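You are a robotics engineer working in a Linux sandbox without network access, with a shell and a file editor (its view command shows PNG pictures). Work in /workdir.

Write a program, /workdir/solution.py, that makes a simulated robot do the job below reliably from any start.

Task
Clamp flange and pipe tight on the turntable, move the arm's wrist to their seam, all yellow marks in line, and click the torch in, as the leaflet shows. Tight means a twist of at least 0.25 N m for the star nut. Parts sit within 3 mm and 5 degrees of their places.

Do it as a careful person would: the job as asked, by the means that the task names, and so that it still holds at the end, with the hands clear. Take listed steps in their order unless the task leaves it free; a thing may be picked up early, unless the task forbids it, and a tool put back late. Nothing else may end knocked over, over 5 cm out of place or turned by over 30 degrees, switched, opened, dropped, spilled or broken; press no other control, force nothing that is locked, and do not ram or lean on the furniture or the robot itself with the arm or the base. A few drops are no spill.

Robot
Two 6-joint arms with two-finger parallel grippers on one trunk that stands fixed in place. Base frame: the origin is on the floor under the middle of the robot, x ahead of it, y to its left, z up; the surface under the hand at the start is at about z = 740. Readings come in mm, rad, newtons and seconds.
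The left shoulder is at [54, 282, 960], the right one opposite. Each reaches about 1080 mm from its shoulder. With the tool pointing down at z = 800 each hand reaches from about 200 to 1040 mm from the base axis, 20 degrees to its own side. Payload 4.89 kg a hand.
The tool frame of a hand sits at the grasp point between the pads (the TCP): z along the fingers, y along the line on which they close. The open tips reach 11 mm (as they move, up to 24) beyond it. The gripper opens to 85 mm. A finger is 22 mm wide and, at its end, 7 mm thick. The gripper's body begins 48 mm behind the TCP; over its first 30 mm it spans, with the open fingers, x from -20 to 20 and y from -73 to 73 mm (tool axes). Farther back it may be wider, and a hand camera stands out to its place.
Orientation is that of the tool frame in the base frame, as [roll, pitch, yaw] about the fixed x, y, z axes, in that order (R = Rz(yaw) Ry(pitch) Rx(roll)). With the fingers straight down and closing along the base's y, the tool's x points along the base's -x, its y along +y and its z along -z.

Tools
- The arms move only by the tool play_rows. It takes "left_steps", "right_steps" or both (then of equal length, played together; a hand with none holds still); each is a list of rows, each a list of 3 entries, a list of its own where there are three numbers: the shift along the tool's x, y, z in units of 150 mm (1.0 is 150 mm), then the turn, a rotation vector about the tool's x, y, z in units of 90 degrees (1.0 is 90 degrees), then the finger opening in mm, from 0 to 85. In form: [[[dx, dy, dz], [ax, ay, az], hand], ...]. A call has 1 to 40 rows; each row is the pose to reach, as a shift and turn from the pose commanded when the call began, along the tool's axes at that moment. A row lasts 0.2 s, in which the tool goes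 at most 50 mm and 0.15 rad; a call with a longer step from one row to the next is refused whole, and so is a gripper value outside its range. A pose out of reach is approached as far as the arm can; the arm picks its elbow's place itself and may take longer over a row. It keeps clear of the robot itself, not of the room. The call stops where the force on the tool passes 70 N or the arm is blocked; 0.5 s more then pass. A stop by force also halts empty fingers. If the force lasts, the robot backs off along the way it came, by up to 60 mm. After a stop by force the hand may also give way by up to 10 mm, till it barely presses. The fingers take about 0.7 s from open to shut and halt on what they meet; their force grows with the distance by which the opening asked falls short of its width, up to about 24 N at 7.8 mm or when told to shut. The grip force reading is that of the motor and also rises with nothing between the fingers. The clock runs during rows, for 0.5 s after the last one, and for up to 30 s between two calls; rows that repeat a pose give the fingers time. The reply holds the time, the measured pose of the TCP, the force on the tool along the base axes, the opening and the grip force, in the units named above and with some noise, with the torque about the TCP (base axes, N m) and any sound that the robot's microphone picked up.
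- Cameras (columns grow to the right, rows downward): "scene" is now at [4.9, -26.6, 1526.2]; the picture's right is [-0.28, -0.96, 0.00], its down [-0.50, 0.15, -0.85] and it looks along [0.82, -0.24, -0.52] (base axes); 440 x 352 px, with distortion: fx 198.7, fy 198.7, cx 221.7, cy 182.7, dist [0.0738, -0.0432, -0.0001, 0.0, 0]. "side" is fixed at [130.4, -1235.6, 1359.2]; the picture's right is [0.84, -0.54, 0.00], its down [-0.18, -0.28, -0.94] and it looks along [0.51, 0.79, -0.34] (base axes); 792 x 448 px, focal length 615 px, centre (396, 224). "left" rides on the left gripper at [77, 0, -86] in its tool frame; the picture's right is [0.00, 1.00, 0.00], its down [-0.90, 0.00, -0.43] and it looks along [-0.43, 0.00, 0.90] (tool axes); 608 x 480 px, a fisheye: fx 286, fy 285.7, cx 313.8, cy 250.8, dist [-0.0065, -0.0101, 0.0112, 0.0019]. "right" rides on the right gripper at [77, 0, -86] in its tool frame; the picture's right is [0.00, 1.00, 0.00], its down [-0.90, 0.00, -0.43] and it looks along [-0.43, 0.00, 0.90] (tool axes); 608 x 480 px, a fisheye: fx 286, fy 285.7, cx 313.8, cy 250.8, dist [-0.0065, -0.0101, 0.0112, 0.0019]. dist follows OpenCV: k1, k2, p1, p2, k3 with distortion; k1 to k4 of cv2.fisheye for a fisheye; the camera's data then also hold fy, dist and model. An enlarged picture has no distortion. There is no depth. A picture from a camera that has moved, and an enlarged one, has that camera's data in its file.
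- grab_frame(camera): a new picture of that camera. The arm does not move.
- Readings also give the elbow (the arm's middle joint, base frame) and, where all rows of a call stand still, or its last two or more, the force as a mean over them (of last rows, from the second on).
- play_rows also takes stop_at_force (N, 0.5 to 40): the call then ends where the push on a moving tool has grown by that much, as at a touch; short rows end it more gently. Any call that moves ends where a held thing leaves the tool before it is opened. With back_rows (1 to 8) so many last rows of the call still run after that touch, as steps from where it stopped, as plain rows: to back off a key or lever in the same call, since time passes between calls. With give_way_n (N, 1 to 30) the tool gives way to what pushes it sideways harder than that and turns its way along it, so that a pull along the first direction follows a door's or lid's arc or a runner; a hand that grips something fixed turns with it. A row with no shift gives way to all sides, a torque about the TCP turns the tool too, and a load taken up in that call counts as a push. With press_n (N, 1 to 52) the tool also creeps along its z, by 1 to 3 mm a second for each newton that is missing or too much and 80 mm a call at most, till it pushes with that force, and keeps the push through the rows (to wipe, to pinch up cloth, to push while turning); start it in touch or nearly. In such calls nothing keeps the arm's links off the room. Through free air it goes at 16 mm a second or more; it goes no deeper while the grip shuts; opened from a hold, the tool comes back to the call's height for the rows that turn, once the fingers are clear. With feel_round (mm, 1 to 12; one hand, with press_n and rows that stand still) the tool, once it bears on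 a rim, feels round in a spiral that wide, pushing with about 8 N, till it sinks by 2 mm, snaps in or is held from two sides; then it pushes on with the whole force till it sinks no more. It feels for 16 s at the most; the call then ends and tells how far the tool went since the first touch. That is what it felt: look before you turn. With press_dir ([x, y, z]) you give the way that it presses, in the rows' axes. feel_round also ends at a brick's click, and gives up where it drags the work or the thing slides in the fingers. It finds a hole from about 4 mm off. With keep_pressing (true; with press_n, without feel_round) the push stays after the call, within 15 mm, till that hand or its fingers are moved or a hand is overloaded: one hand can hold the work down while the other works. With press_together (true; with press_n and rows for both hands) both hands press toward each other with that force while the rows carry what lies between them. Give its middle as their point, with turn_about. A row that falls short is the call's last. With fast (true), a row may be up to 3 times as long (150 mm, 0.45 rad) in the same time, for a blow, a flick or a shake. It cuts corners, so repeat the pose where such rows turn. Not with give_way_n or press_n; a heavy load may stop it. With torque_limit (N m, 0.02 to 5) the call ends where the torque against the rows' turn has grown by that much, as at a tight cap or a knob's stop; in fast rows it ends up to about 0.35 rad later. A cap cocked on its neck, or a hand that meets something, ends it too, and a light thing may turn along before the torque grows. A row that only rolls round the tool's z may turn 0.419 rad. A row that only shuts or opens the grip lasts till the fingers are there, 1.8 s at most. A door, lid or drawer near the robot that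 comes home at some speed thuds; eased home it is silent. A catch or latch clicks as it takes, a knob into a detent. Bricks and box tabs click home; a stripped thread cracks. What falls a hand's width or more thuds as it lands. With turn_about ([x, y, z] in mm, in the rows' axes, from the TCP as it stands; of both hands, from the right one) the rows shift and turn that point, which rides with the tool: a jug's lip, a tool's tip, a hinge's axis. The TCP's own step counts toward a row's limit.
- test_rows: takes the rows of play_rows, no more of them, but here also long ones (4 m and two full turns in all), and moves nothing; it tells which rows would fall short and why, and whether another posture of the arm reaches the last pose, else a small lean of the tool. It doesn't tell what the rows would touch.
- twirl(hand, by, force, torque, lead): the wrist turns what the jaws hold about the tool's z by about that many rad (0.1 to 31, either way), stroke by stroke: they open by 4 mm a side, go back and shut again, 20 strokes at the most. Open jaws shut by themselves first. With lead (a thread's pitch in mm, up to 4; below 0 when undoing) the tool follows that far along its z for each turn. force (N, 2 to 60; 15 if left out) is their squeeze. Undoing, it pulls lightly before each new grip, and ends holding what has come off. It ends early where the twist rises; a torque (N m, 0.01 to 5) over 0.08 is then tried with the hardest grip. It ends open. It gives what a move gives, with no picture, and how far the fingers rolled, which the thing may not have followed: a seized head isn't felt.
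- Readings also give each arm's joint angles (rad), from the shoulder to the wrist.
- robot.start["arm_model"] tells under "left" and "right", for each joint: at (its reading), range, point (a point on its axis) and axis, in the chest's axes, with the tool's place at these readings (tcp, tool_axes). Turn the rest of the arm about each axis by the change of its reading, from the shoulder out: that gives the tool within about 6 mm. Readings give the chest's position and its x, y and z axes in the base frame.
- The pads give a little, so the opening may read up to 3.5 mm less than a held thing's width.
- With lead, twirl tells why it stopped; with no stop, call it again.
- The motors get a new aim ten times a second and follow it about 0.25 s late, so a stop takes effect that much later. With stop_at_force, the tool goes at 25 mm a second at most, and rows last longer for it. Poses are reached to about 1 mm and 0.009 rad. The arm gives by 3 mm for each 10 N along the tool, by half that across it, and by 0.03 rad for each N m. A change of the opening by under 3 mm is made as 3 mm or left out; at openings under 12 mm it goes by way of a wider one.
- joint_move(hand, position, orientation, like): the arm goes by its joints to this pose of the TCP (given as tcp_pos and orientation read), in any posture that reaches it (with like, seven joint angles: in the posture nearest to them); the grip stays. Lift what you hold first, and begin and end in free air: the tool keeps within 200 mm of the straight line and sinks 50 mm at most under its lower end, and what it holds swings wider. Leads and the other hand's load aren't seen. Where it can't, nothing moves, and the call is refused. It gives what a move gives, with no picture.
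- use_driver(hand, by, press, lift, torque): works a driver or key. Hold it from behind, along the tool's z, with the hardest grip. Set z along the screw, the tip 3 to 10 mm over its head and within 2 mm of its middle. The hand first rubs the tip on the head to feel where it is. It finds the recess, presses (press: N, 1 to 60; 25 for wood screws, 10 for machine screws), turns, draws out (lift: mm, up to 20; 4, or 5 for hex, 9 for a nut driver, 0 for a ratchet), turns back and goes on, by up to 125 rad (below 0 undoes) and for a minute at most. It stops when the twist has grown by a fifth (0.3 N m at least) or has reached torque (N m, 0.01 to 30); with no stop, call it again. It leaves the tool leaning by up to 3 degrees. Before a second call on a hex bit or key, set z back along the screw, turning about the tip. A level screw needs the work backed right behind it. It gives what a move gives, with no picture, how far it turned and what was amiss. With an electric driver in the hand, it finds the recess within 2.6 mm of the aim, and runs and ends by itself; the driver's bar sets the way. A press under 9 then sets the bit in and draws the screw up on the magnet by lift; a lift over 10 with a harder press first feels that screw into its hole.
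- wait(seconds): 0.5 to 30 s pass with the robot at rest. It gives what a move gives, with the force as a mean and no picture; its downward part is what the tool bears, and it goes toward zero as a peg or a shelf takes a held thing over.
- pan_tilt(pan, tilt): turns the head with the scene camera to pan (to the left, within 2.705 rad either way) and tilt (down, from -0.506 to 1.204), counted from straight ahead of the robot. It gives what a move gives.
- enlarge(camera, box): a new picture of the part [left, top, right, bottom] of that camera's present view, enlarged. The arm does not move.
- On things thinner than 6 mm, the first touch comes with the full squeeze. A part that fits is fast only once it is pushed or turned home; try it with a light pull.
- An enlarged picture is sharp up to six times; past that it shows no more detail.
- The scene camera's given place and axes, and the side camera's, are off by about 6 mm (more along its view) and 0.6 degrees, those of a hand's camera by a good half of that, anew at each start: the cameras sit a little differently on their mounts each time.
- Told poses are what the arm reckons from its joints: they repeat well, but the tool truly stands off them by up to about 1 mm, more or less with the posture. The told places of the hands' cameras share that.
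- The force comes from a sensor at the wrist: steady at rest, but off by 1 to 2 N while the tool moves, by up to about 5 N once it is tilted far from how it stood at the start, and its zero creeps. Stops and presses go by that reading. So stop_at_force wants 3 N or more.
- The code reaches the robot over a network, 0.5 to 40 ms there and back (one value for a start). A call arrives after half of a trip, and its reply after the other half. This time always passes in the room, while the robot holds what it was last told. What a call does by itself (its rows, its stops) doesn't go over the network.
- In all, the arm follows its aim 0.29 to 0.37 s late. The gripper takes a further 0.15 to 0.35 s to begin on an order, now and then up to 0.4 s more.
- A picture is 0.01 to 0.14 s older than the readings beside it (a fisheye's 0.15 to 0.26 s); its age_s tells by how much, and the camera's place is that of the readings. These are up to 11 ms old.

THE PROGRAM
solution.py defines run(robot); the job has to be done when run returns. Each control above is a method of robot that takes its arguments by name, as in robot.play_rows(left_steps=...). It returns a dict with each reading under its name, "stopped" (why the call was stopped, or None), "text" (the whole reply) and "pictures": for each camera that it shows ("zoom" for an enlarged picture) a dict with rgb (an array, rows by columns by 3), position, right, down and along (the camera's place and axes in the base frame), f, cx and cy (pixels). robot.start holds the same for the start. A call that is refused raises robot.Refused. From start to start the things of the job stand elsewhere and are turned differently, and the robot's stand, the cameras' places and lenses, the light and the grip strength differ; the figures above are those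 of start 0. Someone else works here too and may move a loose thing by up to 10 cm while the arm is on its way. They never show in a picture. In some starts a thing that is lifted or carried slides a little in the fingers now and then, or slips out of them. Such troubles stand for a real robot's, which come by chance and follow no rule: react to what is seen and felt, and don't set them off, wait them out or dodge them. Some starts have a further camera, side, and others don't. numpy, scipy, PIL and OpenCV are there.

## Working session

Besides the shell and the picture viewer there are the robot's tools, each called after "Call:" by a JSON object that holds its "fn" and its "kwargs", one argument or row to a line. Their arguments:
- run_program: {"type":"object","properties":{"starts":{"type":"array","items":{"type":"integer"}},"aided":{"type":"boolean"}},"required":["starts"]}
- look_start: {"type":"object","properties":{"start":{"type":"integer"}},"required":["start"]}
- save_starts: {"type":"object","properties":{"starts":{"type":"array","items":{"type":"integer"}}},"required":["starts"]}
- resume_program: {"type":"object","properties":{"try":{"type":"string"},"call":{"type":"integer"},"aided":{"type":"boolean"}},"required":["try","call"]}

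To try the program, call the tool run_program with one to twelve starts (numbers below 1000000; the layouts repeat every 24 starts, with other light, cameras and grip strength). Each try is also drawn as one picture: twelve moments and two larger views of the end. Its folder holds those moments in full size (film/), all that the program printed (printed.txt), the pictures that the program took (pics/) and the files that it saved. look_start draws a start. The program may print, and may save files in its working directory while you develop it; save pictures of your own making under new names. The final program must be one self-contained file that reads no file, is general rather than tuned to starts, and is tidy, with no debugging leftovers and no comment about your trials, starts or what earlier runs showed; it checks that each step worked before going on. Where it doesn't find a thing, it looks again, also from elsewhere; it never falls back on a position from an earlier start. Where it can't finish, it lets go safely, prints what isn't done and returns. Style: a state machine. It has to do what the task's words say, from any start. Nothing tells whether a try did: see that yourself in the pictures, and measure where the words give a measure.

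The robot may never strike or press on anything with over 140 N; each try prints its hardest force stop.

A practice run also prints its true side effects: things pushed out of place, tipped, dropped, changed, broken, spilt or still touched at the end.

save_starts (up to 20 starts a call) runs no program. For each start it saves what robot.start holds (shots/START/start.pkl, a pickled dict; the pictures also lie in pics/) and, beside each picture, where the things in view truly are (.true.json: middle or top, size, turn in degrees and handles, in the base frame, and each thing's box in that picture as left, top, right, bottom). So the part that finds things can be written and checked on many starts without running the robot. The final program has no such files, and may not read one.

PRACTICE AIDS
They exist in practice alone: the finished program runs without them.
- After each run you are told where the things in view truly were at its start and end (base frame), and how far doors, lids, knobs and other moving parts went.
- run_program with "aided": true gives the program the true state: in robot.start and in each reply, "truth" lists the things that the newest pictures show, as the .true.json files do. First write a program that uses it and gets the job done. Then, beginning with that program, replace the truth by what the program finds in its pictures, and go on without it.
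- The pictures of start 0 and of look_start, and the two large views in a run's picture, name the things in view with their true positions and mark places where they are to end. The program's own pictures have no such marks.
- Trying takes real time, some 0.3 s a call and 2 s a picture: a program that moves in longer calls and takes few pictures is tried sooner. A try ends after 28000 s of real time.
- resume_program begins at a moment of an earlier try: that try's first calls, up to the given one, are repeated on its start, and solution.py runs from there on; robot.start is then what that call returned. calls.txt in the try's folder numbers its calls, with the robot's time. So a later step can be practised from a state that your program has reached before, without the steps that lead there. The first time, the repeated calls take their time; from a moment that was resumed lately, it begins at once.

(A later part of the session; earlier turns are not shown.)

```bash
cd /workdir && cat src/f_planning.py
```

```text
# ---------------------------------------------------------------------------- planning

HOVER = 60.0            # how far above a grasp the hand stops to look
PAD_DEPTH = 14.0        # how far the finger tips go past the middle of what they grip
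ABOVE_STUD = 18.0
TORCH_OUT = 130.0       # how far out of its seat the torch is lined up


@dataclass
class Grasp:
    hand: Hand
    pose: Pose              # of the tool
    load: Load
    opening: int            # of the fingers on their way in and out


def gripping(frame, slant, along, width, depth=PAD_DEPTH):
    """The tool's pose for a grip across the frame's z axis, slanted against it about the frame's y."""
    R = frame.R @ turn(Y, -slant) @ DOWN
    return Pose(frame.at(along * Z) + (depth - tip_reach(width)) * R[:, 2], R)


def straddles(tool, opening, width, thing, pose):
    """Whether the fingers come down past the thing and shut to that width without meeting the rest of it."""
    def gap(opening, rise):
        hand = tool.shifted(rise * Z)
        return min(clearance(pose.at(thing.points), placed(fingers(round(opening)), hand), 3),
                   clearance(hand.at(hand_cloud(round(opening))), thing.body(pose), 3))

    return gap(width + 4, 0) > 0 and all(gap(opening, rise) > 2.5 for rise in (0, 10, 20, 35))


def tilt_of(thing, pose):
    """The one of its rests in which the thing is."""
    return min(thing.rests, key=lambda tilt: abs(tilt - angle_between(pose.z, Z)))


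def way_out(thing):
    """How far out of its seat the thing is clear of what it slides onto or into."""
    return TORCH_OUT if thing is TORCH else STUD_TOP + ABOVE_STUD - thing.seat


class Planner:
    """Chooses grasps, places and routes that the arms reach and that keep clear of the scene."""

    def __init__(self, scene, right, left):
        self.scene, self.right, self.left = scene, right, left

    def obstacles(self, without=None):
        return self.scene.visible(without) + placed([BENCH_TOP, *BENCH_BACK], self.scene.rig.base)

    @staticmethod
    def room(hand, pose, opening, obstacles, load=None):
        """How far the arm stays from the obstacles at that pose; minus infinity if it can't take it."""
        links = hand.links(pose)
        if links is None:
            return -np.inf
        room = min(clearance(pose.at(hand_cloud(round(opening))), obstacles),
                   clearance(links, obstacles, LINK_RADIUS + 30) - LINK_RADIUS)
        return min(room, clearance((pose @ load.pose).at(load.thing.points), obstacles)) if load else room

    def room_from_above(self, hand, pose, opening, without):
        """The least room on the way straight up from the pose into the open, floors aside."""
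        obstacles = [item for item in self.obstacles(without) if item[0] not in FLOORS]
        least = np.inf
        for rise in np.arange(0, 240, 30):
            room = self.room(hand, pose.shifted(rise * Z), opening, obstacles)
            least = min(least, room)
            if room < 0 or room > 22 and rise >= HOVER:
                break
        return least

    def above_floors(self, pose, openings):
        """Whether the finger tips stay clear of the bench and what is flat on it, at all these openings."""
        tips = np.vstack([cloud(placed(fingers(round(opening))[1::3], pose)) for opening in openings])
        return clearance(tips, [item for item in self.obstacles() if item[0] in FLOORS], 3) > 1.7

    # routes

    @staticmethod
    def exits(hand, pose):
        """The pose, and poses above it: drawn back or leaned, if that is needed to be within reach."""
        back, roll = unit((hand.shoulder - pose.p) * [1, 1, 0]), np.clip(hand.roll(pose), 1 - MOST_ROLL, MOST_ROLL - 1)
        poses = [pose]
        for height in (h for h in (110, 170, 240, 300, 360, 420) if BENCH + h > pose.p[2]):
            for shift, lean in ((0, 3), (10, 0)):
                ways = (hand.rolled(on_bench(pose.p + k * shift * back, height), turn(cross(Z, back), k * lean) @ pose.z, roll)
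                        for k in range(20))
                way = next((way for way in ways if hand.reaches(way.shifted(6 * Z))), None)
                if way and not np.array_equal(way.p, poses[-1].p):
                    poses.append(way)
        return poses

    def route(self, hand, goal):
        """The poses by which the hand gets to the goal."""
        start, obstacles = hand.aim, self.obstacles()

        def room(pose):
            return self.room(hand, pose, max(hand.opening, hand.grip), obstacles, hand.load)

        def free(pose, margin):
            """Close to or straight above an end of the route, what room that end has will do."""
            for end, end_room in ends:
                if length(pose.p - end.p) < 45 or length((pose.p - end.p)[:2]) < 25:
                    margin = min(margin, end_room - 1, max(end_room / 2, 3))
            return room(pose) >= margin

        @functools.lru_cache(maxsize=None)
        def passable(a, b, margin):
            return all(free(pose, margin) for pose in hand.between(a, b, 15))

        ends, routes = [(start, room(start)), (goal, room(goal))], []
        for up, down in itertools.product(self.exits(hand, start), self.exits(hand, goal)):
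            middle = hand.rolled((up.p + down.p) / 2, unit(up.z + down.z), (hand.roll(up) + hand.roll(down)) / 2)
            front = middle.shifted((self.scene.rig.base.p[0] - 320 - middle.p[0]) * X)
            routes += [list(dict.fromkeys(way)) for way in ([start, up, down, goal], [start, up, front, down, goal])]
        routes.sort(key=lambda way: sum(30 + length(b.p - a.p) for a, b in zip(way, way[1:])))
        for margin, way in itertools.product((22, 12, 6), routes):
            legs = list(zip(way, way[1:]))
            if all(passable(a, b, margin) for a, b in legs[:1] + legs[::-1]):
                return way[1:] or [goal]
        raise Mishap(f"there is no free way for the {hand.side} hand")

    # grasps

    def grasps(self, hand, thing, pose, grips):
        """The grasps by which the hand can take the thing where it is, the easiest first.

        Each of the grips is a slant, a place along the thing's axis and the thing's width there.
        """
        frames = [(about_axis(pose, bearing), 0) for bearing in range(0, 360, 15)]
        if tilt_of(thing, pose) % 180:
            level = unit(cross(Z, pose.z))
            pose = Pose(pose.p, np.array([cross(level, pose.z), level, pose.z]).T)
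            ends = [pose, pose.turned(180 * Z, pose.at(thing.middle))] if thing in REVERSIBLE else [pose]
            frames = [(about_axis(end, side + lean), 6 * abs(lean))
                      for end in ends for side in (0, 180) for lean in (0, 8, -8, 16, -16)]
        options = []
        for (rank, grip), (frame, penalty) in itertools.product(enumerate(grips), frames):
            tool = gripping(frame, *grip)
            if tool.z[2] < -0.4 and hand.reaches(tool):
                cost = 25 * rank + penalty + 0.2 * abs(hand.roll(tool)) + 0.1 * angle_of(hand.aim.R.T @ tool.R)
                options.append((cost, frame, grip))
        options.sort(key=lambda option: option[0])
        for spare, margin, least_depth in ((22, 14, 8), (22, 7, 6), (14, 4, 3)):
            for _, frame, (slant, along, width) in options:
                opening, most_depth = min(round(width + spare), 85), PAD_DEPTH
                if abs(slant) < 70 and thing is not TORCH:
                    rise = along - 2 - 11 * abs(np.sin(np.radians(slant)))
                    most_depth = min(PAD_DEPTH, rise / np.cos(np.radians(slant)))
                tools = (gripping(frame, slant, along, width, d) for d in np.arange(most_depth, least_depth - 0.1, -1))
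                tool = next((tool for tool in tools if self.above_floors(tool, (width, opening))
                             and straddles(tool, opening, width, thing, frame)), None)
                if tool and self.room_from_above(hand, tool, opening, thing) > margin:
                    yield Grasp(hand, tool, Load(thing, tool.inverse() @ frame, width), opening)

    def final_grasp(self, thing, pose):
        """A grasp in which the right hand can fit the thing, or None."""
        if tilt_of(thing, pose) != thing.rests[0]:
            return None
        grasps = self.grasps(self.right, thing, pose, [(*grip, thing.width) for grip in thing.grips])
        return next((grasp for grasp in itertools.islice(grasps, 30) if self.delivery(grasp.load)), None)

    def turning_grasps(self, thing, pose, tilt):
        """Grasps, by either hand, that take the thing from where it is and suit a turn to that tilt."""
        now = tilt_of(thing, pose)
        if now == 0:
            grips = [(*grip, thing.width) for grip in (*thing.grips, *((k, thing.grips[0][1]) for k in (0, 25, 38)))]
        else:
            leans = {slant: max(abs(slant - now), abs(slant - tilt)) for slant in range(0, 181, 15)}
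            grips = [(sign * slant, *waist) for waist in thing.waists for slant in sorted(leans, key=leans.get)
                     for sign in (1, -1) if leans[slant] < 70]
        for hand in (self.right, self.left):
            yield from itertools.islice(self.grasps(hand, thing, pose, grips), 6)

    def leads_on(self, thing, pose):
        """Whether the thing can be fitted from that pose, or else be turned closer to upright."""
        if nearer := [tilt for tilt in thing.rests if tilt < tilt_of(thing, pose)]:
            return any(any(self.turning_grasps(thing, pose, tilt)) for tilt in nearer)
        return bool(self.final_grasp(thing, pose))

    def transfer(self, thing):
        """A grasp, and a place to set the thing down at, that bring it closer to being fitted."""
        pose = self.scene.loose[thing]
        for tilt in (tilt for tilt in thing.rests if tilt <= tilt_of(thing, pose)):
            for grasp in self.turning_grasps(thing, pose, tilt):
                if place := self.placement(grasp.hand, grasp.load, tilt, pose.p):
                    return grasp, place
        raise Mishap(f"neither hand can take the {thing.name} where it is")

    def placement(self, hand, load, tilt, near):
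        """The tool's pose at which the load rests at that tilt on a free spot of the bench, or None."""
        thing, base = load.thing, self.scene.rig.base
        obstacles = [item for item in self.obstacles(thing) if item[0] is not BENCH_TOP]
        spots = [base.at([x, y, 0]) for x in range(-280, 0, 35) for y in range(-330, 560, 35)]
        spots = [spot for spot in spots if 500 < length((spot - self.right.shoulder)[:2]) < 880]
        spots.sort(key=lambda spot: length(spot - near))
        for margin, spot in itertools.product((42, 25), spots):
            if clearance(spot[None] + 10 * Z, obstacles, 200) < margin + thing.width / 2:
                continue
            options = []
            for yaw, bearing in itertools.product(range(0, 360, 30), range(0, 360, 8) if tilt % 180 else (0,)):
                pose = thing.resting(spot, tilt, yaw, bearing)
                pose = pose.shifted((spot - pose.at(thing.middle)) * [1, 1, 0])
                tool = pose @ load.pose.inverse()
                if tool.z[2] < -0.35 and abs(tool.y[2]) < 0.1 and hand.reaches(tool):
                    options.append((abs(hand.roll(tool)), pose, tool))
            opening = min(load.width + 18, 85)
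            for _, pose, tool in sorted(options, key=lambda option: option[0]):
                if (self.rests_freely(thing, pose, obstacles, margin)
                        and self.above_floors(tool.shifted(2 * Z), (load.width, opening))
                        and self.room_from_above(hand, tool, opening, thing) > 12
                        and straddles(tool, opening, load.width, thing, pose) and self.leads_on(thing, pose)):
                    return tool
        return None

    def rests_freely(self, thing, pose, obstacles, margin):
        points = pose.at(thing.points)
        inside = BENCH_TOP.low[:2] + 35 < self.scene.rig.base.local(points)[:, :2]
        return inside.all() and clearance(points, obstacles, margin) >= margin

    # fitting

    def withdrawn(self, seated, load, distance):
        """The tool's pose at which the load is that far out of its seat."""
        tool = seated.shifted(distance * self.scene.seat(load.thing).z)
        return self.right.eased(tool, (tool @ load.pose).p) if load.thing is NUT else tool

    def delivery(self, load):
        """The tool's pose at which the load is seated, and how far short of it the hand has to stop."""
        thing, hand = load.thing, self.right
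        seat, out = self.scene.seat(thing), way_out(thing)
        near = [TURNTABLE, SOCKET] + [shape for part in self.scene.fitted for shape in part.shapes]
        obstacles = [item for item in self.obstacles(thing) if item[0] not in near]
        tools = [about_axis(seat, bearing) @ load.pose.inverse() for bearing in range(0, 360, 10)]
        if thing is TORCH:
            tools.sort(key=lambda tool: angle_between(tool.z, self.scene.rig.base.R @ [0.75, -0.3, -0.6]))
        else:
            tools.sort(key=lambda tool: abs(hand.roll(tool)))
        stud_top = self.scene.rig.stud.at(ring(5, STUD_TOP, 8)[0])
        for tool in tools[:20]:
            poses = [self.withdrawn(tool, load, k * out) for k in (1, 0, 0.3, 0.6)]
            poses += [tool.shifted(-HOVER * tool.z)] * (thing is TORCH)
            if tool.z[2] < -0.25 and all(
                    self.room(hand, pose, min(load.width + 16, 85), obstacles) > 8 for pose in poses):
                blocked = (rise for rise in np.arange(out, -0.5, -1) if clearance(
                    stud_top, placed(fingers(round(load.width)), tool.shifted(rise * seat.z))) < 2.5)
                short = next(blocked, -1) + 1
                if thing is TORCH or short < max(thing.guide - thing.seat - 8, 1):
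                    return tool, short
        return None

    def knob_path(self, joint):
        """The tool's pose as a function of the joint's angle, for a grasp that suits the whole turn."""
        rig, hand = self.scene.rig, self.right
        angles = np.linspace(rig.angles[joint.index], joint.goal, 7)
        rigs = [rig.bent(joint, angle) for angle in angles]
        others = rig.fixed() + self.scene.stack() + self.scene.clutter()
        options = []
        for slant, bearing in itertools.product(range(-120, 121, 10), range(0, 360, 15)):
            grip = gripping(Pose(R=turn(Z, bearing)), slant, joint.grip, joint.width)
            tools = [bent.knobs[joint.index] @ grip for bent in rigs[::3]]
            if all(tool.z[2] < -0.55 for tool in tools):
                cost = sum(angle_between(tool.z, -Z) + 0.1 * abs(hand.roll(tool)) for tool in tools)
                options.append((cost, grip))
        options.sort(key=lambda option: option[0])
        for margin, (_, grip) in itertools.product((14, 9, 5), options):
            tools = [bent.knobs[joint.index] @ grip for bent in rigs]
            poses = list(zip(rigs, tools)) + [(rigs[k], tools[k].shifted(-HOVER * tools[k].z)) for k in (0, -1)]
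            rolls = [hand.roll(tool) for tool in tools]
            if np.abs(np.diff(rolls)).max() < 90 and all(
                    self.room(hand, tool, joint.width + 22,
                              others + [item for item in self.scene.arm(bent) if item[0] not in (joint.knob, HANDLE_STEM)]) > margin
                    and hand.reaches(tool, spare=6) for bent, tool in poses):
                return lambda angle: rig.bent(joint, angle).knobs[joint.index] @ grip
        raise Mishap(f"the {joint.name}'s knob is out of reach")

    def press_pose(self):
        """The tool's pose at which the shut fingers bear on the top of the torch's collar.

        That spot is right above the wrist's axis, so a push straight down turns no joint.
        """
        socket, hand = self.scene.rig.socket, self.right
        ahead = unit(-socket.z * [1, 1, 0])
        edge = socket.p + COLLAR_TOP @ np.array([ahead, Z])
        obstacles = [item for item in self.obstacles(TORCH) if item[0] is not SOCKET]
        for side in (-1, 1):
            R = np.array([side * ahead, side * cross(ahead, Z), -Z]).T
            tool = Pose(edge + 11 * ahead + tip_reach(0) * Z + 3.5 * R[:, 1], R)
            if all(self.room(hand, tool.shifted(rise * Z), 0, obstacles) > 6 for rise in (0, 30)):
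                return tool
        raise Mishap("the torch's collar is out of reach")
```

```bash
cd /workdir && cat src/g_job.py
```

```text
# ---------------------------------------------------------------------------- the job

NUT_TORQUE = 0.4        # N m
THREAD_PITCH = 1.5
JOINT_SLACK = 1.5       # how far from its mark a joint may be seen to stand
MOST_ATTEMPTS = 14      # at any one step


class Job:
    """The state machine. Each state is a method that returns the next one, or None at the end."""

    def __init__(self, robot):
        self.robot = robot
        self.right, self.left = Hand(robot, "right"), Hand(robot, "left")
        self.scene = self.planner = None
        self.step = None            # the thing or joint that is being worked on
        self.grasp = self.place = None
        self.attempts, self.searches = collections.Counter(), collections.Counter()
        self.fastened = set()       # the nut once it is tight, the torch once it has clicked

    def run(self):
        state = self.survey
        while state:
            note("==", state.__name__, self.step and self.step.name, state)
            try:
                state = state()
            except (Mishap, self.robot.Refused) as mishap:
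                note("!! mishap", mishap)
                self.attempts[self.step] += 1
                if state == self.finish:
                    break
                state = self.recover if self.scene and self.attempts[self.step] <= MOST_ATTEMPTS else self.finish
        if undone := self.undone():
            print("Not done:", ", ".join(step.name for step in undone))

    def undone(self):
        """The leaflet's steps that are still to do, in their order."""
        steps = [*PARTS, WRIST, FOREARM, UPPER_ARM, TORCH]
        if not self.scene:
            return steps
        return [step for step in steps if not (abs(self.scene.rig.angles[step.index] - step.goal) < JOINT_SLACK
                                               if step in JOINTS else step in self.scene.fitted)]

    # helpers

    def park(self, hand):
        goal = hand.leaning(on_bench([500, -450 * hand.inward], 380), 0)
        if length(hand.aim.p - goal.p) > 20:
            hand.travel(*(self.planner.route(hand, goal) if self.planner else [goal]))

    def go(self, hand, goal, grip=None):
        """Takes the hand to the goal by a free route, with the other hand out of the way."""
        self.park(self.left if hand is self.right else self.right)
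        hand.grip = hand.grip if grip is None else grip
        hand.travel(*self.planner.route(hand, goal), step=30 if hand.load else 45)

    def lookout(self, x, y, height=390, lean=20):
        """A pose from which a hand's camera overlooks the bench ahead of that point of the rig."""
        return Pose(on_bench(self.scene.rig.base.at([x, y, 0]), height), turn(Y, -lean) @ DOWN)

    def overlook(self, hand, x, y):
        self.go(hand, self.lookout(x, y), grip=85)
        return hand.look()

    @staticmethod
    def shut_on(hand, width, name):
        hand.set_fingers(0)
        if abs(hand.opening - width) > 5:
            raise Mishap(f"the fingers didn't close on the {name}")

    def lift(self, hand):
        """Lifts the load off the bench, or draws it off the stud or out of the socket."""
        thing = hand.load.thing
        gap, axis = self.scene.gap(thing, hand.aim @ hand.load.pose), self.scene.seat(thing).z
        if gap < way_out(thing) - 2:
            hand.travel(self.planner.withdrawn(hand.aim, hand.load, way_out(thing) - gap), step=10, stop_at_force=20)
        elif hand.aim.p[2] < BENCH + HOVER + 20:
            hand.travel(hand.aim.shifted(HOVER * Z), step=20)

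    def line_up(self, mate):
        """Holds the load on the axis of its seat. Gives the tool's seated pose and how far short to stop."""
        hand, load = self.right, self.right.load
        seat, out = self.scene.seat(load.thing), way_out(load.thing)
        for _ in range(4):
            if not (delivery := self.planner.delivery(load)):
                raise Mishap(f"the {load.thing.name} can't be fitted in this grip")
            self.go(hand, self.planner.withdrawn(delivery[0], load, out))
            before = load.pose
            view = hand.look_at((hand.pose @ before).at(load.thing.middle - 6 * Z), load.thing.radius + 18)
            offset = self.scene.measure_load(view, load, mate)
            if length(load.pose.p - before.p) < 4 and angle_between(load.pose.z, before.z) < 5:
                break
        held = hand.pose @ load.pose
        seated = hand.pose.turned(swing(held.z, seat.z), held.p).shifted(seat.p + offset - held.p)
        hand.travel(*(self.planner.withdrawn(seated, load, out + k) for k in (4, -6)), step=10)
        return seated, delivery[1]

    def look_at_arm(self):
        """Reads the joints from where the hand is, or else from a better place. True if they stand as believed."""
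        hand, rig = self.right, self.scene.rig
        middle = (rig.socket.p + rig.fore.at(200 * Z)) / 2

        def as_believed(angles):
            return angles is not None and np.abs(angles - rig.angles).max() < JOINT_SLACK

        if length(hand.aim.p - middle) < 220 and as_believed(self.scene.read_joints(hand.look_at(middle, 110))):
            return True
        x, y, _ = rig.base.local(rig.socket.p)
        lookouts = [self.lookout(x - back, y + aside, height=300, lean=25)
                    for aside in (-100, -180, 60) for back in (110, 40)]
        knob = rig.knobs[WRIST.index].at(WRIST_KNOB.cloud())
        lookouts.sort(key=lambda pose: hidden(knob, pose.at(CAMERA.p), self.scene.visible()).mean() > 0.6)
        for lookout in (pose for pose in lookouts if hand.reaches(pose)):
            self.go(hand, lookout, grip=85)
            if (angles := self.scene.read_joints(hand.look_at(middle, 130))) is not None:
                self.scene.rig = Rig(rig.base, angles)
                return as_believed(angles)
        raise Mishap("the teaching arm isn't to be seen")

    def sight_in(self, hand, overview, rig_doubt):
        """Calibrates the hand's camera by the overview and three views of the turntable. Gives the rig as seen."""
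        rig, views = self.scene.rig, [overview]
        ways = [hand.leaning(rig.stud.at(270 * Z), lean).z for lean in (20, 30, 40, 50)]
        for roll in (-60, 0, 60):
            poses = [hand.rolled(rig.stud.at(110 * Z) - 170 * z, z, roll) for z in ways]
            if pose := next((pose for pose in poses if hand.reaches(pose)), None):
                self.go(hand, pose)
                views += [hand.look(), hand.look_at(rig.stud.at(100 * Z), 85)]
        rig = calibrate(hand, views[:1] + views[1::2], rig, rig_doubt)
        rig = calibrate(hand, views, rig, rig_doubt / 3)
        note("calibrated", hand.side, hand.mount.round(2).tolist(), rig.base.p.round(2).tolist(), rig.base.x.round(4).tolist())
        return rig

    # states: finding things

    def survey(self):
        """Finds the rig and the torch stand, and how the hands' cameras sit on their mounts."""
        right, left = self.right, self.left
        self.park(left)
        for y in (-420, -150, -620, 50):
            right.travel(right.leaning(on_bench([650, y], 400), 20), grip=85)
            view = right.look()
            right.white = view.white = wood_colour(view)
            if rig := find_rig(view):
                break
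        else:
            return self.finish
        self.scene = Scene(rig)
        self.planner = Planner(self.scene, right, left)
        self.scene.search(right, view, STAND)
        self.scene.rig = self.sight_in(right, view, rig_doubt=8)
        self.look_at_arm()
        view = self.overlook(left, -280, 480)
        left.white = wood_colour(view)
        self.sight_in(left, view, rig_doubt=2)
        return self.take_stock

    def take_stock(self):
        """Finds the torch and its stand, the leaflet and the parts."""
        view = self.overlook(self.right, -280, -120)
        for thing in (STAND, TORCH):
            self.scene.search(self.right, view, thing)
        for hand, y in ((self.right, 240), (self.left, 480)):
            view = self.overlook(hand, -280, y)
            if not self.scene.leaflet:
                self.scene.find_leaflet(view)
            for part in PARTS:
                if part not in self.scene.loose:
                    self.scene.search(hand, view, part)
            if self.scene.leaflet and all(part in self.scene.loose for part in PARTS):
                break
        return self.next_step

    def next_step(self):
        if not (undone := self.undone()):
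            return self.finish
        step = self.step = undone[0]
        self.attempts[step] += 1
        if self.attempts[step] > MOST_ATTEMPTS:
            return self.finish
        if step in JOINTS:
            return self.turn_joint
        if step not in self.scene.loose:
            return self.find
        gap = self.scene.gap(step, self.scene.loose[step])
        if step is NUT and gap < 15:
            return self.regrip_nut
        if step is TORCH and gap < 4:
            return self.check_seat if TORCH in self.fastened else self.click_in
        return self.approach

    def find(self):
        """Looks for the thing from one place after another, and at last at its seat."""
        thing, right, left = self.step, self.right, self.left
        lookouts = [(right, -280, 240), (left, -280, 480), (right, -280, -120), (right, -170, 60), (right, -170, -260)]
        if thing is TORCH:
            lookouts = [lookouts[k] for k in (2, 4, 3, 0, 1)]
        first = self.searches[thing] % len(lookouts)
        self.searches[thing] += 1
        for hand, x, y in lookouts[first:] + lookouts[:first]:
            view = self.overlook(hand, x, y)
            if self.scene.search(hand, view, thing, thorough=True):
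                return self.approach
        self.attempts[thing] += 3
        return self.check_seat

    # states: taking things

    def approach(self):
        """Brings a hand over the thing and makes sure that it still lies there."""
        thing, looked = self.step, None
        for _ in range(5):
            self.grasp, self.place = self.planner.final_grasp(thing, self.scene.loose[thing]), None
            if not self.grasp:
                self.grasp, self.place = self.planner.transfer(thing)
            hand, hover = self.grasp.hand, self.grasp.pose.shifted(HOVER * Z)
            if looked is hand and length(hover.p - hand.aim.p) < 12 and angle_of(hover.R.T @ hand.aim.R) < 16:
                hand.travel(hover, grip=self.grasp.opening)
                return self.pick
            self.go(hand, hover, grip=self.grasp.opening)
            expected, looked = self.scene.loose.pop(thing), hand
            if self.scene.gap(thing, expected) < np.inf:
                found = self.scene.find_at_seat(hand.look_at(expected.at(thing.middle), thing.radius + 22), thing)
            else:
                found = self.scene.inspect(hand, thing, expected) or self.scene.search(hand, hand.look(), thing)
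            if not found:
                break
        return self.next_step

    def pick(self):
        grasp, thing = self.grasp, self.step
        hand = grasp.hand
        self.scene.loose.pop(thing)
        hand.move(grasp.pose, step=10, stop_at_force=6)
        if length(hand.pose.p - grasp.pose.p) > 4:
            raise Mishap(f"the fingers met something on their way to the {thing.name}")
        grasp.load.pose = hand.pose.inverse() @ grasp.pose @ grasp.load.pose
        self.shut_on(hand, grasp.load.width, thing.name)
        hand.load = grasp.load
        self.lift(hand)
        return self.set_down if self.place else self.insert if thing is TORCH else self.thread

    def set_down(self):
        """Sets the thing down where the right hand can take it anew."""
        hand = self.grasp.hand
        load = hand.load
        self.go(hand, self.place.shifted(HOVER * Z))
        hand.travel(self.place.shifted(22 * Z), step=20)
        hand.move(self.place.shifted(-4 * Z), step=4, stop_at_force=4)
        self.scene.loose[load.thing] = (self.place @ load.pose).shifted((hand.pose.p - self.place.p) * [1, 1, 0])
        hand.set_fingers(min(load.width + 18, 85))
        hand.travel(self.place.shifted(HOVER * Z), step=25)
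        return self.next_step

    # states: the turntable

    def thread(self):
        """Slides the part down the stud onto its seat."""
        hand, part, load = self.right, self.step, self.right.load
        mate = placed([TURNTABLE], self.scene.rig.stud) + self.scene.stack()
        for attempt in range(4):
            seated, short = self.line_up(mate)
            rest = STUD_TOP - 4.5 - part.seat if part is NUT else short
            bottom = self.planner.withdrawn(seated, load, short or rest - 3)
            hand.move(bottom, step=5, stop_at_force=9)
            if attempt and hand.pose.p[2] - seated.p[2] > rest + 3:
                hand.move(hand.aim, rest=2, press_n=10, feel_round=3, press_dir=(hand.aim.R.T @ -Z).tolist())
                hand.move(bottom.shifted((hand.aim.p - bottom.p) * [1, 1, 0]), step=5, stop_at_force=9)
            note("thread: above seat", round(hand.pose.p[2] - seated.p[2], 1), "short", short, "side", (hand.pose.p - seated.p)[:2])
            if hand.pose.p[2] - seated.p[2] < rest + 3:
                if part is NUT:
                    return self.tighten
                hand.set_fingers(min(part.width + 16, 85))
                hand.travel(seated.shifted(way_out(part) * Z), step=25)
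                return self.check_seat
            self.lift(hand)
        raise Mishap(f"the {part.name} doesn't go onto the stud")

    def regrip_nut(self):
        """Brings the open fingers round the nut that sits on the stud."""
        hand, nut = self.right, self.scene.loose[NUT]
        tool = hand.rolled(gripping(nut, *NUT.grips[0], NUT.width).p, -Z)
        self.go(hand, hand.eased(tool.shifted(40 * Z), nut.p), grip=62)
        if hand.move(hand.eased(tool, nut.p), step=10, stop_at_force=6):
            raise Mishap("the fingers met something on their way to the star nut")
        return self.tighten

    def tighten(self):
        hand = self.right
        hand.load = None
        for _ in range(4):
            hand.read(self.robot.twirl(hand=hand.side, by=25, force=20, torque=NUT_TORQUE, lead=THREAD_PITCH))
            note(hand.reply["text"])
            hand.aim, hand.grip = hand.pose, round(hand.opening)
            if stop := hand.reply["stopped"]:
                if "twist" in stop:
                    self.fastened.add(NUT)
                hand.set_fingers(60)
                break
        hand.travel(hand.eased(hand.aim.shifted(45 * Z), hand.aim.p), step=25)
        return self.check_seat

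    def check_seat(self):
        """Sees whether the thing is home."""
        hand, thing = self.right, self.step
        seat = self.scene.seat(thing)
        lookout = hand.leaning(on_bench(seat.p, 265 if thing is TORCH else 215), 20)
        if length(hand.aim.p - lookout.p) > 70 or hand.opening < 40:
            self.go(hand, lookout, grip=85)
        if self.scene.find_at_seat(hand.look_at(seat.at(thing.middle), thing.radius + 30), thing):
            home = self.scene.gap(thing, self.scene.loose[thing]) < (4 if thing is TORCH else 2.5)
            if home and (thing in self.fastened or thing not in (NUT, TORCH)):
                del self.scene.loose[thing]
                self.scene.fitted.append(thing)
        if thing is TORCH:
            self.look_at_arm()
        return self.next_step

    # states: the teaching arm

    def turn_joint(self):
        """Turns the joint by its knob until it clicks in at its mark."""
        hand, joint = self.right, self.step
        tool, start = self.planner.knob_path(joint), self.scene.rig.angles[joint.index]
        way = np.sign(joint.goal - start)
        hover = tool(start).shifted(-HOVER * tool(start).z)
        self.go(hand, hover, grip=joint.width + 22)
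        if not self.look_at_arm():
            return self.next_step
        self.go(hand, hover, grip=joint.width + 22)
        if hand.move(tool(start), step=10, stop_at_force=8):
            raise Mishap(f"the fingers met something on their way to the {joint.name}'s knob")
        self.shut_on(hand, joint.width, "knob")
        if len(angles := np.arange(start, joint.goal - 5 * way, 3 * way)) > 1:
            hand.follow([tool(angle) for angle in angles[1:]], stop_at_force=30)
        for beyond in np.arange(4) + joint.lag:
            hand.move(tool(joint.goal + way * beyond), step=3, rest=1, stop_at_force=30)
            if hand.heard("click"):
                break
        self.scene.rig = self.scene.rig.bent(joint, joint.goal)
        hand.move(tool(joint.goal), step=3)
        hand.set_fingers(joint.width + 22)
        hand.travel(tool(joint.goal).shifted(-HOVER * hand.aim.z), step=25)
        self.look_at_arm()
        return self.next_step

    def insert(self):
        """Slides the torch into the socket as far as it goes freely."""
        hand, load, socket = self.right, self.right.load, self.scene.rig.socket
        for _ in range(3):
            seated, _ = self.line_up(placed([SOCKET], socket))
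            hand.move(seated, step=5, stop_at_force=7)
            note("insert: gap", self.scene.gap(TORCH, hand.pose @ load.pose))
            if self.scene.gap(TORCH, hand.pose @ load.pose) < 5:
                hand.set_fingers(load.width + 16)
                self.scene.loose[TORCH] = self.scene.seat(TORCH)
                hand.travel(hand.aim.shifted(-HOVER * hand.aim.z), step=25)
                return self.check_seat
            self.lift(hand)
        raise Mishap("the torch doesn't go into the socket")

    def click_in(self):
        """Pushes on the torch's collar until it snaps home."""
        hand, tool = self.right, self.planner.press_pose()
        self.go(hand, tool.shifted(30 * Z), grip=0)
        hand.move(tool.shifted(-4 * Z), step=3, stop_at_force=4)
        for force in range(24, 41, 4):
            hand.move(hand.aim, rest=4, press_n=force)
            if hand.heard("snap"):
                self.fastened.add(TORCH)
                break
        hand.move(hand.aim.shifted(50 * Z), step=10)
        return self.check_seat

    # states: trouble, and the end

    def recover(self):
        """Frees the hands after a mishap."""
        for hand in (self.right, self.left):
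            if load := hand.load:
                self.lift(hand)
                places = (self.planner.placement(hand, load, tilt, hand.aim.p) for tilt in load.thing.rests)
                self.place = next(filter(None, places), None)
                return self.set_down if self.place else self.finish
            if hand.aim.p[2] < BENCH + 300:
                hand.set_fingers(max(hand.grip, min(hand.opening + 20, 85)))
                hand.move(hand.aim.shifted(-40 * hand.aim.z), step=15, stop_at_force=15)
        if not self.step:
            return self.survey
        if self.step in JOINTS:
            self.look_at_arm()
            return self.next_step
        pose = self.scene.loose.get(self.step)
        if pose and self.scene.gap(self.step, pose) == np.inf:
            del self.scene.loose[self.step]
        return self.check_seat if length(self.right.aim.p - self.scene.seat(self.step).p) < 200 else self.next_step

    def finish(self):
        """Lowers whatever is still held until it stands on something, and takes the hands clear."""
        for hand in (self.right, self.left):
            if load := hand.load:
                hand.move(hand.aim.shifted((BENCH - hand.aim.p[2]) * Z), step=5, stop_at_force=5)
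                hand.set_fingers(min(load.width + 18, 85))
                hand.travel(hand.aim.shifted(HOVER * Z), step=25)
            self.park(hand)


def run(robot):
    Job(robot).run()
```

```bash
cd /workdir && cat dev/t42.py dev/drop.py dev/wrap.py dev/build.py dev/ed.py dev/brief.sh dev/gist.sh dev/lib.py; ls runs | tail -30
```

```text
# replays identify on all inspected views of the find states of runs
exec(open('/workdir/dev/lib.py').read())
import re,time
BY={t.name:t for t in PARTS+[TORCH,STAND]}
run=sys.argv[1]; start=sys.argv[2]; lines=open(f'runs/{run}/log.txt').read().split('\n'); lines=lines[max(i for i,l in enumerate(lines) if l.startswith(start)):]
ims=[]; k=0
for l in lines:
    if l.startswith('== '): st=l.split()[1]; call=int(l.split()[-1])
    if 'view ' in l: n=int(l.split()[1])
    m=re.match(r'identify (.*?) (\[.*?\]) \[(.*?)\] \[(.*?)\]',l)
    if m and k<int(sys.argv[3]) and m[3][0] in " 0123456789":
        k+=1; t=BY[m[1]]; J=state(f'runs/{run}/s{call:03d}_{st}.pkl'); v=load(f'runs/{run}/v{n:03d}.pkl'); p=np.array(m[3].split(),float); z=unit(np.array(m[4].split(),float))
        J.scene.loose.pop(t,None); t0=time.time(); print(n,'was',m[2],end=' ')
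        ok=J.scene.identify(v,t,Pose(p,spin(swing(Z,z)))); print('    ',ok,round(time.time()-t0,1))
        if ok: ims.append(cv2.resize(draw(v,t.body(J.scene.loose[t]),J.scene.visible(t)),(420,420)))
if ims: grid(ims,f'my/t42_{run}.png',4)

# ---- development: lets each thing fall once on its way, to practise picking it up again
import random
DROPPED=collections.Counter(); RNG=random.Random(); DROPS=1; WHICH=None
_play=Hand.play
def _dropping(self,poses,**o):
    if not DROPPED: RNG.seed(repr(self.robot.start['right_tcp_pos'])+SALT); DROPPED[None]=1
    t=self.load and self.load.thing
    if t and DROPPED[t]<DROPS and (WHICH is None or t.name in WHICH) and not o and len(poses)>=4 and length((poses[-1].p-self.aim.p)[:2])>60:
        n=len(poses); k=RNG.randint(1,max(n-4,1)); DROPPED[t]+=1; note('DROP',t.name,'row',k,'of',n,poses[k].p-740*Z)
        steps=[self.aim.inverse()@p for p in poses[:k+3]]
        rows=[[(s.p/150).tolist(),(Rotation.from_matrix(s.R).as_rotvec(degrees=True)/90).tolist(),0. if i<k else min(self.load.width+22,85.)] for i,s in enumerate(steps)]
        self.read(self.robot.play_rows(**{self.side+'_steps':rows})); self.aim=self.pose
        return _play(self,[self.aim])
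    return _play(self,poses,**o)
Hand.play=_dropping
SALT='b'
# ---- development wrapper: logging, saving of pictures and of the job's state
import pickle, time, io, base64, traceback
np.set_printoptions(precision=1,suppress=True,linewidth=200)
COUNT=[0]; CALLS=[0]; RESUME=None; STOP=None
_LOG=open('log.txt','w',buffering=1); _print=print
def _shared():
    d={k:v for k,v in globals().items() if isinstance(v,(Thing,Joint,Lathe,Block))}
    for k,v in list(d.items()):
        if isinstance(v,Thing): d.update({f'{k}.{i}':s for i,s in enumerate(v.shapes)})
    return d
class _P(pickle.Pickler):
    def persistent_id(s,o):
        if isinstance(o,_Robot): return 'robot'
        if isinstance(o,type) and o.__name__ in ('Job','Hand','Scene','Planner','Pose','Rig','Load','Grasp'): return 'class.'+o.__name__
        if isinstance(o,np.ndarray) and o.ndim==3 and o.shape[0]>100: return 'rgb'
        return s.ids.get(id(o))
def _dump(job):
    b=io.BytesIO(); p=_P(b); p.ids={id(v):k for k,v in _shared().items()}; p.dump(job); return b.getvalue()
def _load(data,robot):
    u=type('U',(pickle.Unpickler,),{'persistent_load':lambda s,k: robot if k=='robot' else np.zeros((480,608,3),np.uint8) if k=='rgb' else globals()[k[6:]] if k.startswith('class.') else _shared()[k]})(io.BytesIO(data))
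    return u.load()
def note(*a):
    if a[0]=='==':
        job=a[3].__self__; a=(*a[:3],f'call {CALLS[0]}')
        if job.scene: open(f's{CALLS[0]:03d}_{a[1]}.pkl','wb').write(_dump(job))
        if STOP and STOP(job,a[1]): raise SystemExit
    _print(*a,file=_LOG)
def print(*a): _print(*a); note('>>',*a)
class _Robot:
    def __init__(s,r): s._r=r; s.start=r.start; s.Refused=r.Refused
    def __getattr__(s,k):
        def f(**kw):
            r=getattr(s._r,k)(**kw); CALLS[0]+=1; return r
        return f
def _log(h,tag):
    r=h.reply; extra=[l for l in r['text'].split('\n') if not l.startswith(('left','right_','right joints','right mean','chest','head','time_s','stops so far'))]
    note(f"{CALLS[0]:3d} {r['time_s']:6.1f} {h.side[0]}",h.pose.p-Z*740,'z',np.round(h.pose.z,2).tolist(),'q6 %.0f'%h.roll(h.pose),'F',h.force,'T',np.round(h.torque,2).tolist(),'op',h.opening,' '.join(extra)[:300])
_read=Hand.read
def _r(self,reply):
    _read(self,reply); _log(self,'')
Hand.read=_r
def _saver(f):
    def g(self,*a,**k):
        v=f(self,*a,**k); COUNT[0]=CALLS[0]
        p=dict(v.lens,tool=(v.tool.p,v.tool.R),opening=self.opening,mount=self.mount,white=self.white,side=self.side)
        ok,buf=cv2.imencode('.png',p.pop('rgb')[...,::-1]); p['png']=buf.tobytes()
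        pickle.dump(p,open(f'v{COUNT[0]:03d}.pkl','wb')); note(f'       view {COUNT[0]} {f.__name__} {self.side}')
        return v
    return g
Hand.look=_saver(Hand.look); Hand.look_at=_saver(Hand.look_at)
def run(robot):
    robot=_Robot(robot)
    try:
        if RESUME:
            CALLS[0]=RESUME[0]; job=_load(base64.b64decode(RESUME[2]),robot); job.survey=getattr(job,RESUME[1])
        else: job=Job(robot)
        job.run()
        _print('end: attempts',{k and k.name:v for k,v in job.attempts.items() if v>1})
    except SystemExit: _print('stopped')
    except Exception: note(traceback.format_exc()); raise
# python dev/build.py [state-file] [extra.py]
import sys,glob,base64,os
s=''.join(open(f).read() for f in sorted(glob.glob('/workdir/src/[a-z]_*.py')))+open('/workdir/dev/wrap.py').read()
for a in sys.argv[1:]:
    if a.endswith('.pkl'):
        n=os.path.basename(a)[1:-4].split('_',1); s+=f'\nRESUME=({int(n[0])},{n[1]!r},{base64.b64encode(open(a,"rb").read())!r})\n'
    else: s+='\n'+open(a).read()
open('/workdir/solution.py','w').write(s); compile(s,'s','exec')
def sub(f,a,b):
    f='/workdir/src/'+[x for x in __import__('os').listdir('/workdir/src') if x.startswith(f+'_')][0]
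    s=open(f).read(); assert s.count(a)==1,(f,s.count(a),a); open(f,'w').write(s.replace(a,b))
def swap(f,start,end,new):
    f='/workdir/src/'+[x for x in __import__('os').listdir('/workdir/src') if x.startswith(f+'_')][0]
    s=open(f).read(); assert s.count(start)==1,(f,s.count(start),start); a=s.index(start); b=s.index(end,a) if end else len(s); open(f,'w').write(s[:a]+new+s[b:])
# brief.sh run-dir [pattern to start from]
awk -v p="${2:-.}" '$0~p{f=1} f' runs/$1/log.txt | grep -v "view " | sed -E 's/np.float32//g; s/; the commanded.*//; s/ T \[[^]]*\]//; s/stopped in row ([0-9]+) \([a-z]+ hand\):/STOP\1/; s/the force on the tool changed by as much as was asked//' | cut -c1-170
# gist.sh run [from-pattern]: states, sightings and mishaps only
awk -v p="${2:-DROP}" '$0~p{f=1} f' runs/$1/log.txt | grep -E "^(==|!!|DROP|identify|at seat|load|thread|insert|>>|Trace|  File|[A-Za-z]*Error)|heard|stopped" | grep -v "== next_step" | sed -E 's/np.float32//g; s/; the commanded.*//; s/ T \[[^]]*\]//; s/stopped in row ([0-9]+) \([a-z]+ hand\):/STOP\1/; s/the force on the tool changed by as much as was asked//' | cut -c1-${3:-150}
import sys,glob,pickle,json,os
from PIL import Image
exec(''.join(open(f).read() for f in sorted(glob.glob('/workdir/src/[a-z]_*.py'))))
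note=print
np.set_printoptions(precision=2,suppress=True,linewidth=200)
M0=np.array([-1.77,-.41,.45,.12,.048,-.03])
def load(f,opening=85,mount=M0):
    p=pickle.load(open(f,'rb'))
    if 'png' in p: p['rgb']=cv2.imdecode(np.frombuffer(p['png'],np.uint8),1)[...,::-1]
    return View(p,Pose(*p['tool']),p.get('opening',opening),p.get('mount',mount),p.get('white',np.ones(3)))
def start_view(s,side):
    st=pickle.load(open(f'/workdir/shots/{s}/start.pkl','rb'))
    return View(st['pictures'][side],Pose(st[side+'_tcp_pos'],Rotation.from_euler('xyz',st[side+'_orientation']).as_matrix()),85,np.zeros(6),np.ones(3))
def truth(s):
    th={}
    for f in glob.glob(f'/workdir/shots/{s}/pics/*.true.json'):
        for t in json.load(open(f))['things']: th[t['name']]=t
    return th
def draw(v,body,blockers=(),s=1,text=None):
    im=cv2.resize(v.rgb.astype(np.uint8),None,fx=s,fy=s,interpolation=cv2.INTER_CUBIC)
    _,px,n=v.outline(body,blockers)
    if len(px):
        off,tr=v.snap(px,n,4)
        for u,o,t in zip((px+.5)*s-.5,off,tr): cv2.circle(im,(int(u[0]*8),int(u[1]*8)),8,(0,255,0) if abs(o)<1.3 and t>0 else (255,0,255),-1,cv2.LINE_AA,3)
    if text: cv2.putText(im,text,(4,14),0,.45,(255,255,0),1)
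    return im
def grid(ims,name,nc=3,s=1):
    ims=[cv2.resize(i,None,fx=s,fy=s,interpolation=cv2.INTER_AREA) for i in ims]
    w=max(i.shape[1] for i in ims);h=max(i.shape[0] for i in ims)
    M=np.zeros((h*((len(ims)+nc-1)//nc),w*nc,3),np.uint8)
    for k,i in enumerate(ims): M[(k//nc)*h:(k//nc)*h+i.shape[0],(k%nc)*w:(k%nc)*w+i.shape[1]]=i
    Image.fromarray(M).save(name)
def ortho(v,o,u,w,ur,vr,sc=5,step=10):
    o,u,w=map(lambda a:np.array(a,float),(o,u,w))
    U,V=np.meshgrid(np.arange(ur[0],ur[1],1/sc),np.arange(vr[1],vr[0],-1/sc)); P=o+U[...,None]*u+V[...,None]*w
    uv=v.pixels(P.reshape(-1,3)).reshape(*U.shape,2).astype(np.float32)
    im=cv2.remap(v.rgb.astype(np.uint8),uv[...,0],uv[...,1],cv2.INTER_CUBIC); ov=im.copy()
    A=np.arange(np.ceil(ur[0]/step)*step,ur[1],step); B=np.arange(np.ceil(vr[0]/step)*step,vr[1],step)
    for a in A: x=int(round((a-ur[0])*sc)); cv2.line(ov,(x,0),(x,im.shape[0]),(255,0,255),1)
    for a in B: y=int(round((vr[1]-a)*sc)); cv2.line(ov,(0,y),(im.shape[1],y),(255,0,255),1)
    im=cv2.addWeighted(im,.7,ov,.3,0)
    for a in A: cv2.putText(im,'%d'%a,(int(round((a-ur[0])*sc))+1,10),0,.33,(0,255,255),1)
    for a in B: cv2.putText(im,'%d'%a,(0,int(round((vr[1]-a)*sc))-2),0,.33,(0,255,255),1)
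    return im
def shape_fit(views,model,P,free,widths=(10,6,4,3,3),verbose=True):
    """slow generic fit where shapes may change: model(P,view)->body"""
    from scipy.optimize import least_squares
    P=dict(P)
    for w in widths:
        obs=[]
        for v in views:
            b=model(P,v); _,px,n=v.outline(b); off,tr=v.snap(px,n,w); obs.append((px+off[:,None]*n,n,tr,px))
        x0=np.array([P[k] for k in free],float); J=[];g=[];T=[]
        for v,(q,n,tr,px) in zip(views,obs):
            cols=[]
            for k in free:
                Q=dict(P); Q[k]+=.01; b=model(Q,v)
                pts=np.vstack([pose.at(s.edges(pose.local(v.camera.p))[0]) for s,pose in b]); u=v.pixels(pts)
                from scipy.spatial import cKDTree
                d,i=cKDTree(u).query(px); cols.append(np.where(d<.3,((u[i]-px)*n).sum(1)/.01,0))
            J.append(np.array(cols).T); g.append(((q-px)*n).sum(1)); T.append(tr)
        J,g,T=np.vstack(J),np.concatenate(g),np.concatenate(T); ch=np.zeros(len(free))
        for s in np.geomspace(w,max(w/6,.5),6):
            W=J.T*(T**2/(1+((g-J@ch)/s)**2)); ch=np.linalg.solve(W@J+np.eye(len(free))*.5,W@g)
        P.update(zip(free,x0+ch))
    if verbose: print({k:round(float(P[k]),2) for k in free},[round(v.support(model(P,v)),2) for v in views])
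    return P
NAMES={'copper mandrel':MANDREL,'steel flange':FLANGE,'pipe stub':PIPE,'brass clamp washer':WASHER,'star nut':NUT,'teaching torch':TORCH}
def true_pose(t):
    if t['name']=='teaching torch':
        R=turn(Z,t['yaw']+90)@turn(Y,90); return Pose(np.array(t['centre'])+R[:,2]*19.5,R)
    return Pose(on_bench(t['centre']),turn(Z,t['yaw']))
def true_rig(th): return Rig(Pose(on_bench(th['upper arm']['pivot'])),[90,45,0])
def state(f):
    """a pickled Job of a run"""
    w=open('/workdir/dev/wrap.py').read(); g=globals()
    if '_load' not in g: exec('import io\n'+w[w.index('def _shared'):w.index('def note')]+'\nclass _Robot: pass',g)
    return _load(open(f,'rb').read(),None)
def views_in(run,statename,what):
    """(job, view numbers) for each such state of a run"""
    import re; out=[]; cur=None
    for l in open(f'runs/{run}/log.txt'):
        if l.startswith('=='):
            cur=None
            if l.split()[1]==statename and what in l: cur=[]; out.append((f'runs/{run}/s{int(l.split()[-1]):03d}_{statename}.pkl',cur))
        elif 'view ' in l and cur is not None: cur.append(int(l.split()[1]))
    return out
019_start0
019_start1
019_start2
019_start3
019_start4
019_start5
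019_start6
019_start8
020_start20
020_start21
020_start22
020_start23
020_start25
020_start26
020_start29
020_start30
020_start41
020_start42
020_start43
020_start56
021_start0
021_start10
021_start11
021_start2
021_start3
021_start5
021_start6
021_start7
021_start8
021_start9
```

```bash
cd /workdir && export OMP_NUM_THREADS=1 && (python dev/t42.py 021_start3 "DROP mandrel" 6; python dev/t42.py 021_start8 "DROP washer" 6) > my/a.txt 2>&1 & cd /workdir; export OMP_NUM_THREADS=1; (python dev/t42.py 021_start7 "DROP pipe" 12; python dev/t42.py 021_start5 "DROP flange" 6) > my/b.txt 2>&1; wait; cat my/a.txt my/b.txt
```

```text
63 was [0.73, 0.68, 0.56] identify mandrel [0.95] none at [ 753.5 -159.8  748. ]
     False 6.6
68 was [0.62, 0.78, 0.59] identify mandrel [1.16] [ 748.03 -147.26  764.29] [ 0.24 -0.97 -0.02]
     True 6.6
69 was [0.52, 0.66, 0.51] identify mandrel [0.95] none at [ 881.31 -538.2   740.  ]
     False 3.4
74 was [0.76, 0.68, 0.5] identify mandrel [1.15] [ 747.93 -145.51  764.36] [ 0.23 -0.97 -0.02]
     True 3.3
78 was [0.73, 0.72, 0.65] identify mandrel [1.16] [ 747.73 -146.66  764.3 ] [ 0.23 -0.97 -0.02]
     True 3.4
82 was [0.38, 0.28, 0.26] identify mandrel [0.95] none at [ 891.7 -552.3  740. ]
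     False 0.4
205 was [0.85, 0.8] identify washer [1.16] [784.77 -43.55 745.44] [-0.28 -0.    0.96]
     True 1.7
210 was [0.71, 0.67] identify washer [1.05] [785.08 -42.66 745.85] [-0.29 -0.    0.96]
     True 1.6
217 was [0.96, 1.05] identify washer [1.19] [784.46 -43.01 745.72] [-0.28 -0.    0.96]
     True 1.5
222 was [0.87, 0.8] identify washer [1.16] [784.79 -43.57 745.43] [-0.28 -0.01  0.96]
     True 1.7
227 was [0.72, 0.72] identify washer [1.01] [785.31 -42.79 745.19] [-0.28 -0.03  0.96]
     True 1.8
234 was [0.96, 1.04] identify washer [1.2] [784.75 -43.65 745.72] [-0.28  0.    0.96]
     True 1.5
129 was [0.55, 0.5] identify pipe [0.95] none at [901.3 -28.4 748. ]
     False 2.7
130 was [0.73, 0.54] identify pipe [1.11] [883.04 -28.56 760.03] [0.72 0.   0.7 ]
     True 2.8
131 was [0.76, 0.51] identify pipe [1.11] [883.18 -28.46 759.95] [ 0.72 -0.    0.7 ]
     True 3.0
136 was [0.72, 0.84] identify pipe [0.95] none at [ 857.4 -427.6  740. ]
     False 1.6
137 was [0.15, 0.51] identify pipe [0.95] none at [ 927.7 -266.   748. ]
     False 2.4
138 was [0.53, 0.52] identify pipe [0.95] none at [579.1 355.  740. ]
     False 0.3
143 was [0.5, 0.64] identify pipe [1.13] [809.59  40.18 756.79] [-0.11  0.99  0.  ]
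     True 0.3
144 was [0.74, 0.75] identify pipe [1.04] [ 883.21 -330.64  759.79] [ 0.71 -0.    0.7 ]
     True 2.7
145 was [0.76, 0.63] identify pipe [1.03] [ 882.84 -327.95  760.06] [ 0.71 -0.    0.7 ]
     True 3.2
149 was [0.46, 0.62] identify pipe [0.95] none at [806.4  63.9 740. ]
     False 0.3
150 was [0.67, 0.73] identify pipe [0.95] none at [ 855.35 -433.06  740.  ]
     False 1.6
151 was [0.61, 0.48] identify pipe [0.95] none at [896.9 -41.7 748. ]
     False 2.1
91 was [0.69, 0.5] identify flange [0.95] none at [ 979.7 -760.4  740. ]
     False 0.3
93 was [0.4, 0.56] identify flange [0.95] none at [ 752.5 -182.6  748. ]
     False 3.1
98 was [0.0, -0.3] identify flange [0.95] none at [ 919.2 -385.6  748. ]
     False 2.3
99 was [0.55, 0.54] identify flange [0.95] none at [ 925.5 -128.6  748. ]
     False 3.1
100 was [0.56, 0.56] identify flange [0.95] none at [ 913.98 -161.75  748.  ]
     False 2.4
105 was [0.83, 0.65] identify flange [0.95] none at [1007.  -637.8  740. ]
     False 0.3
```

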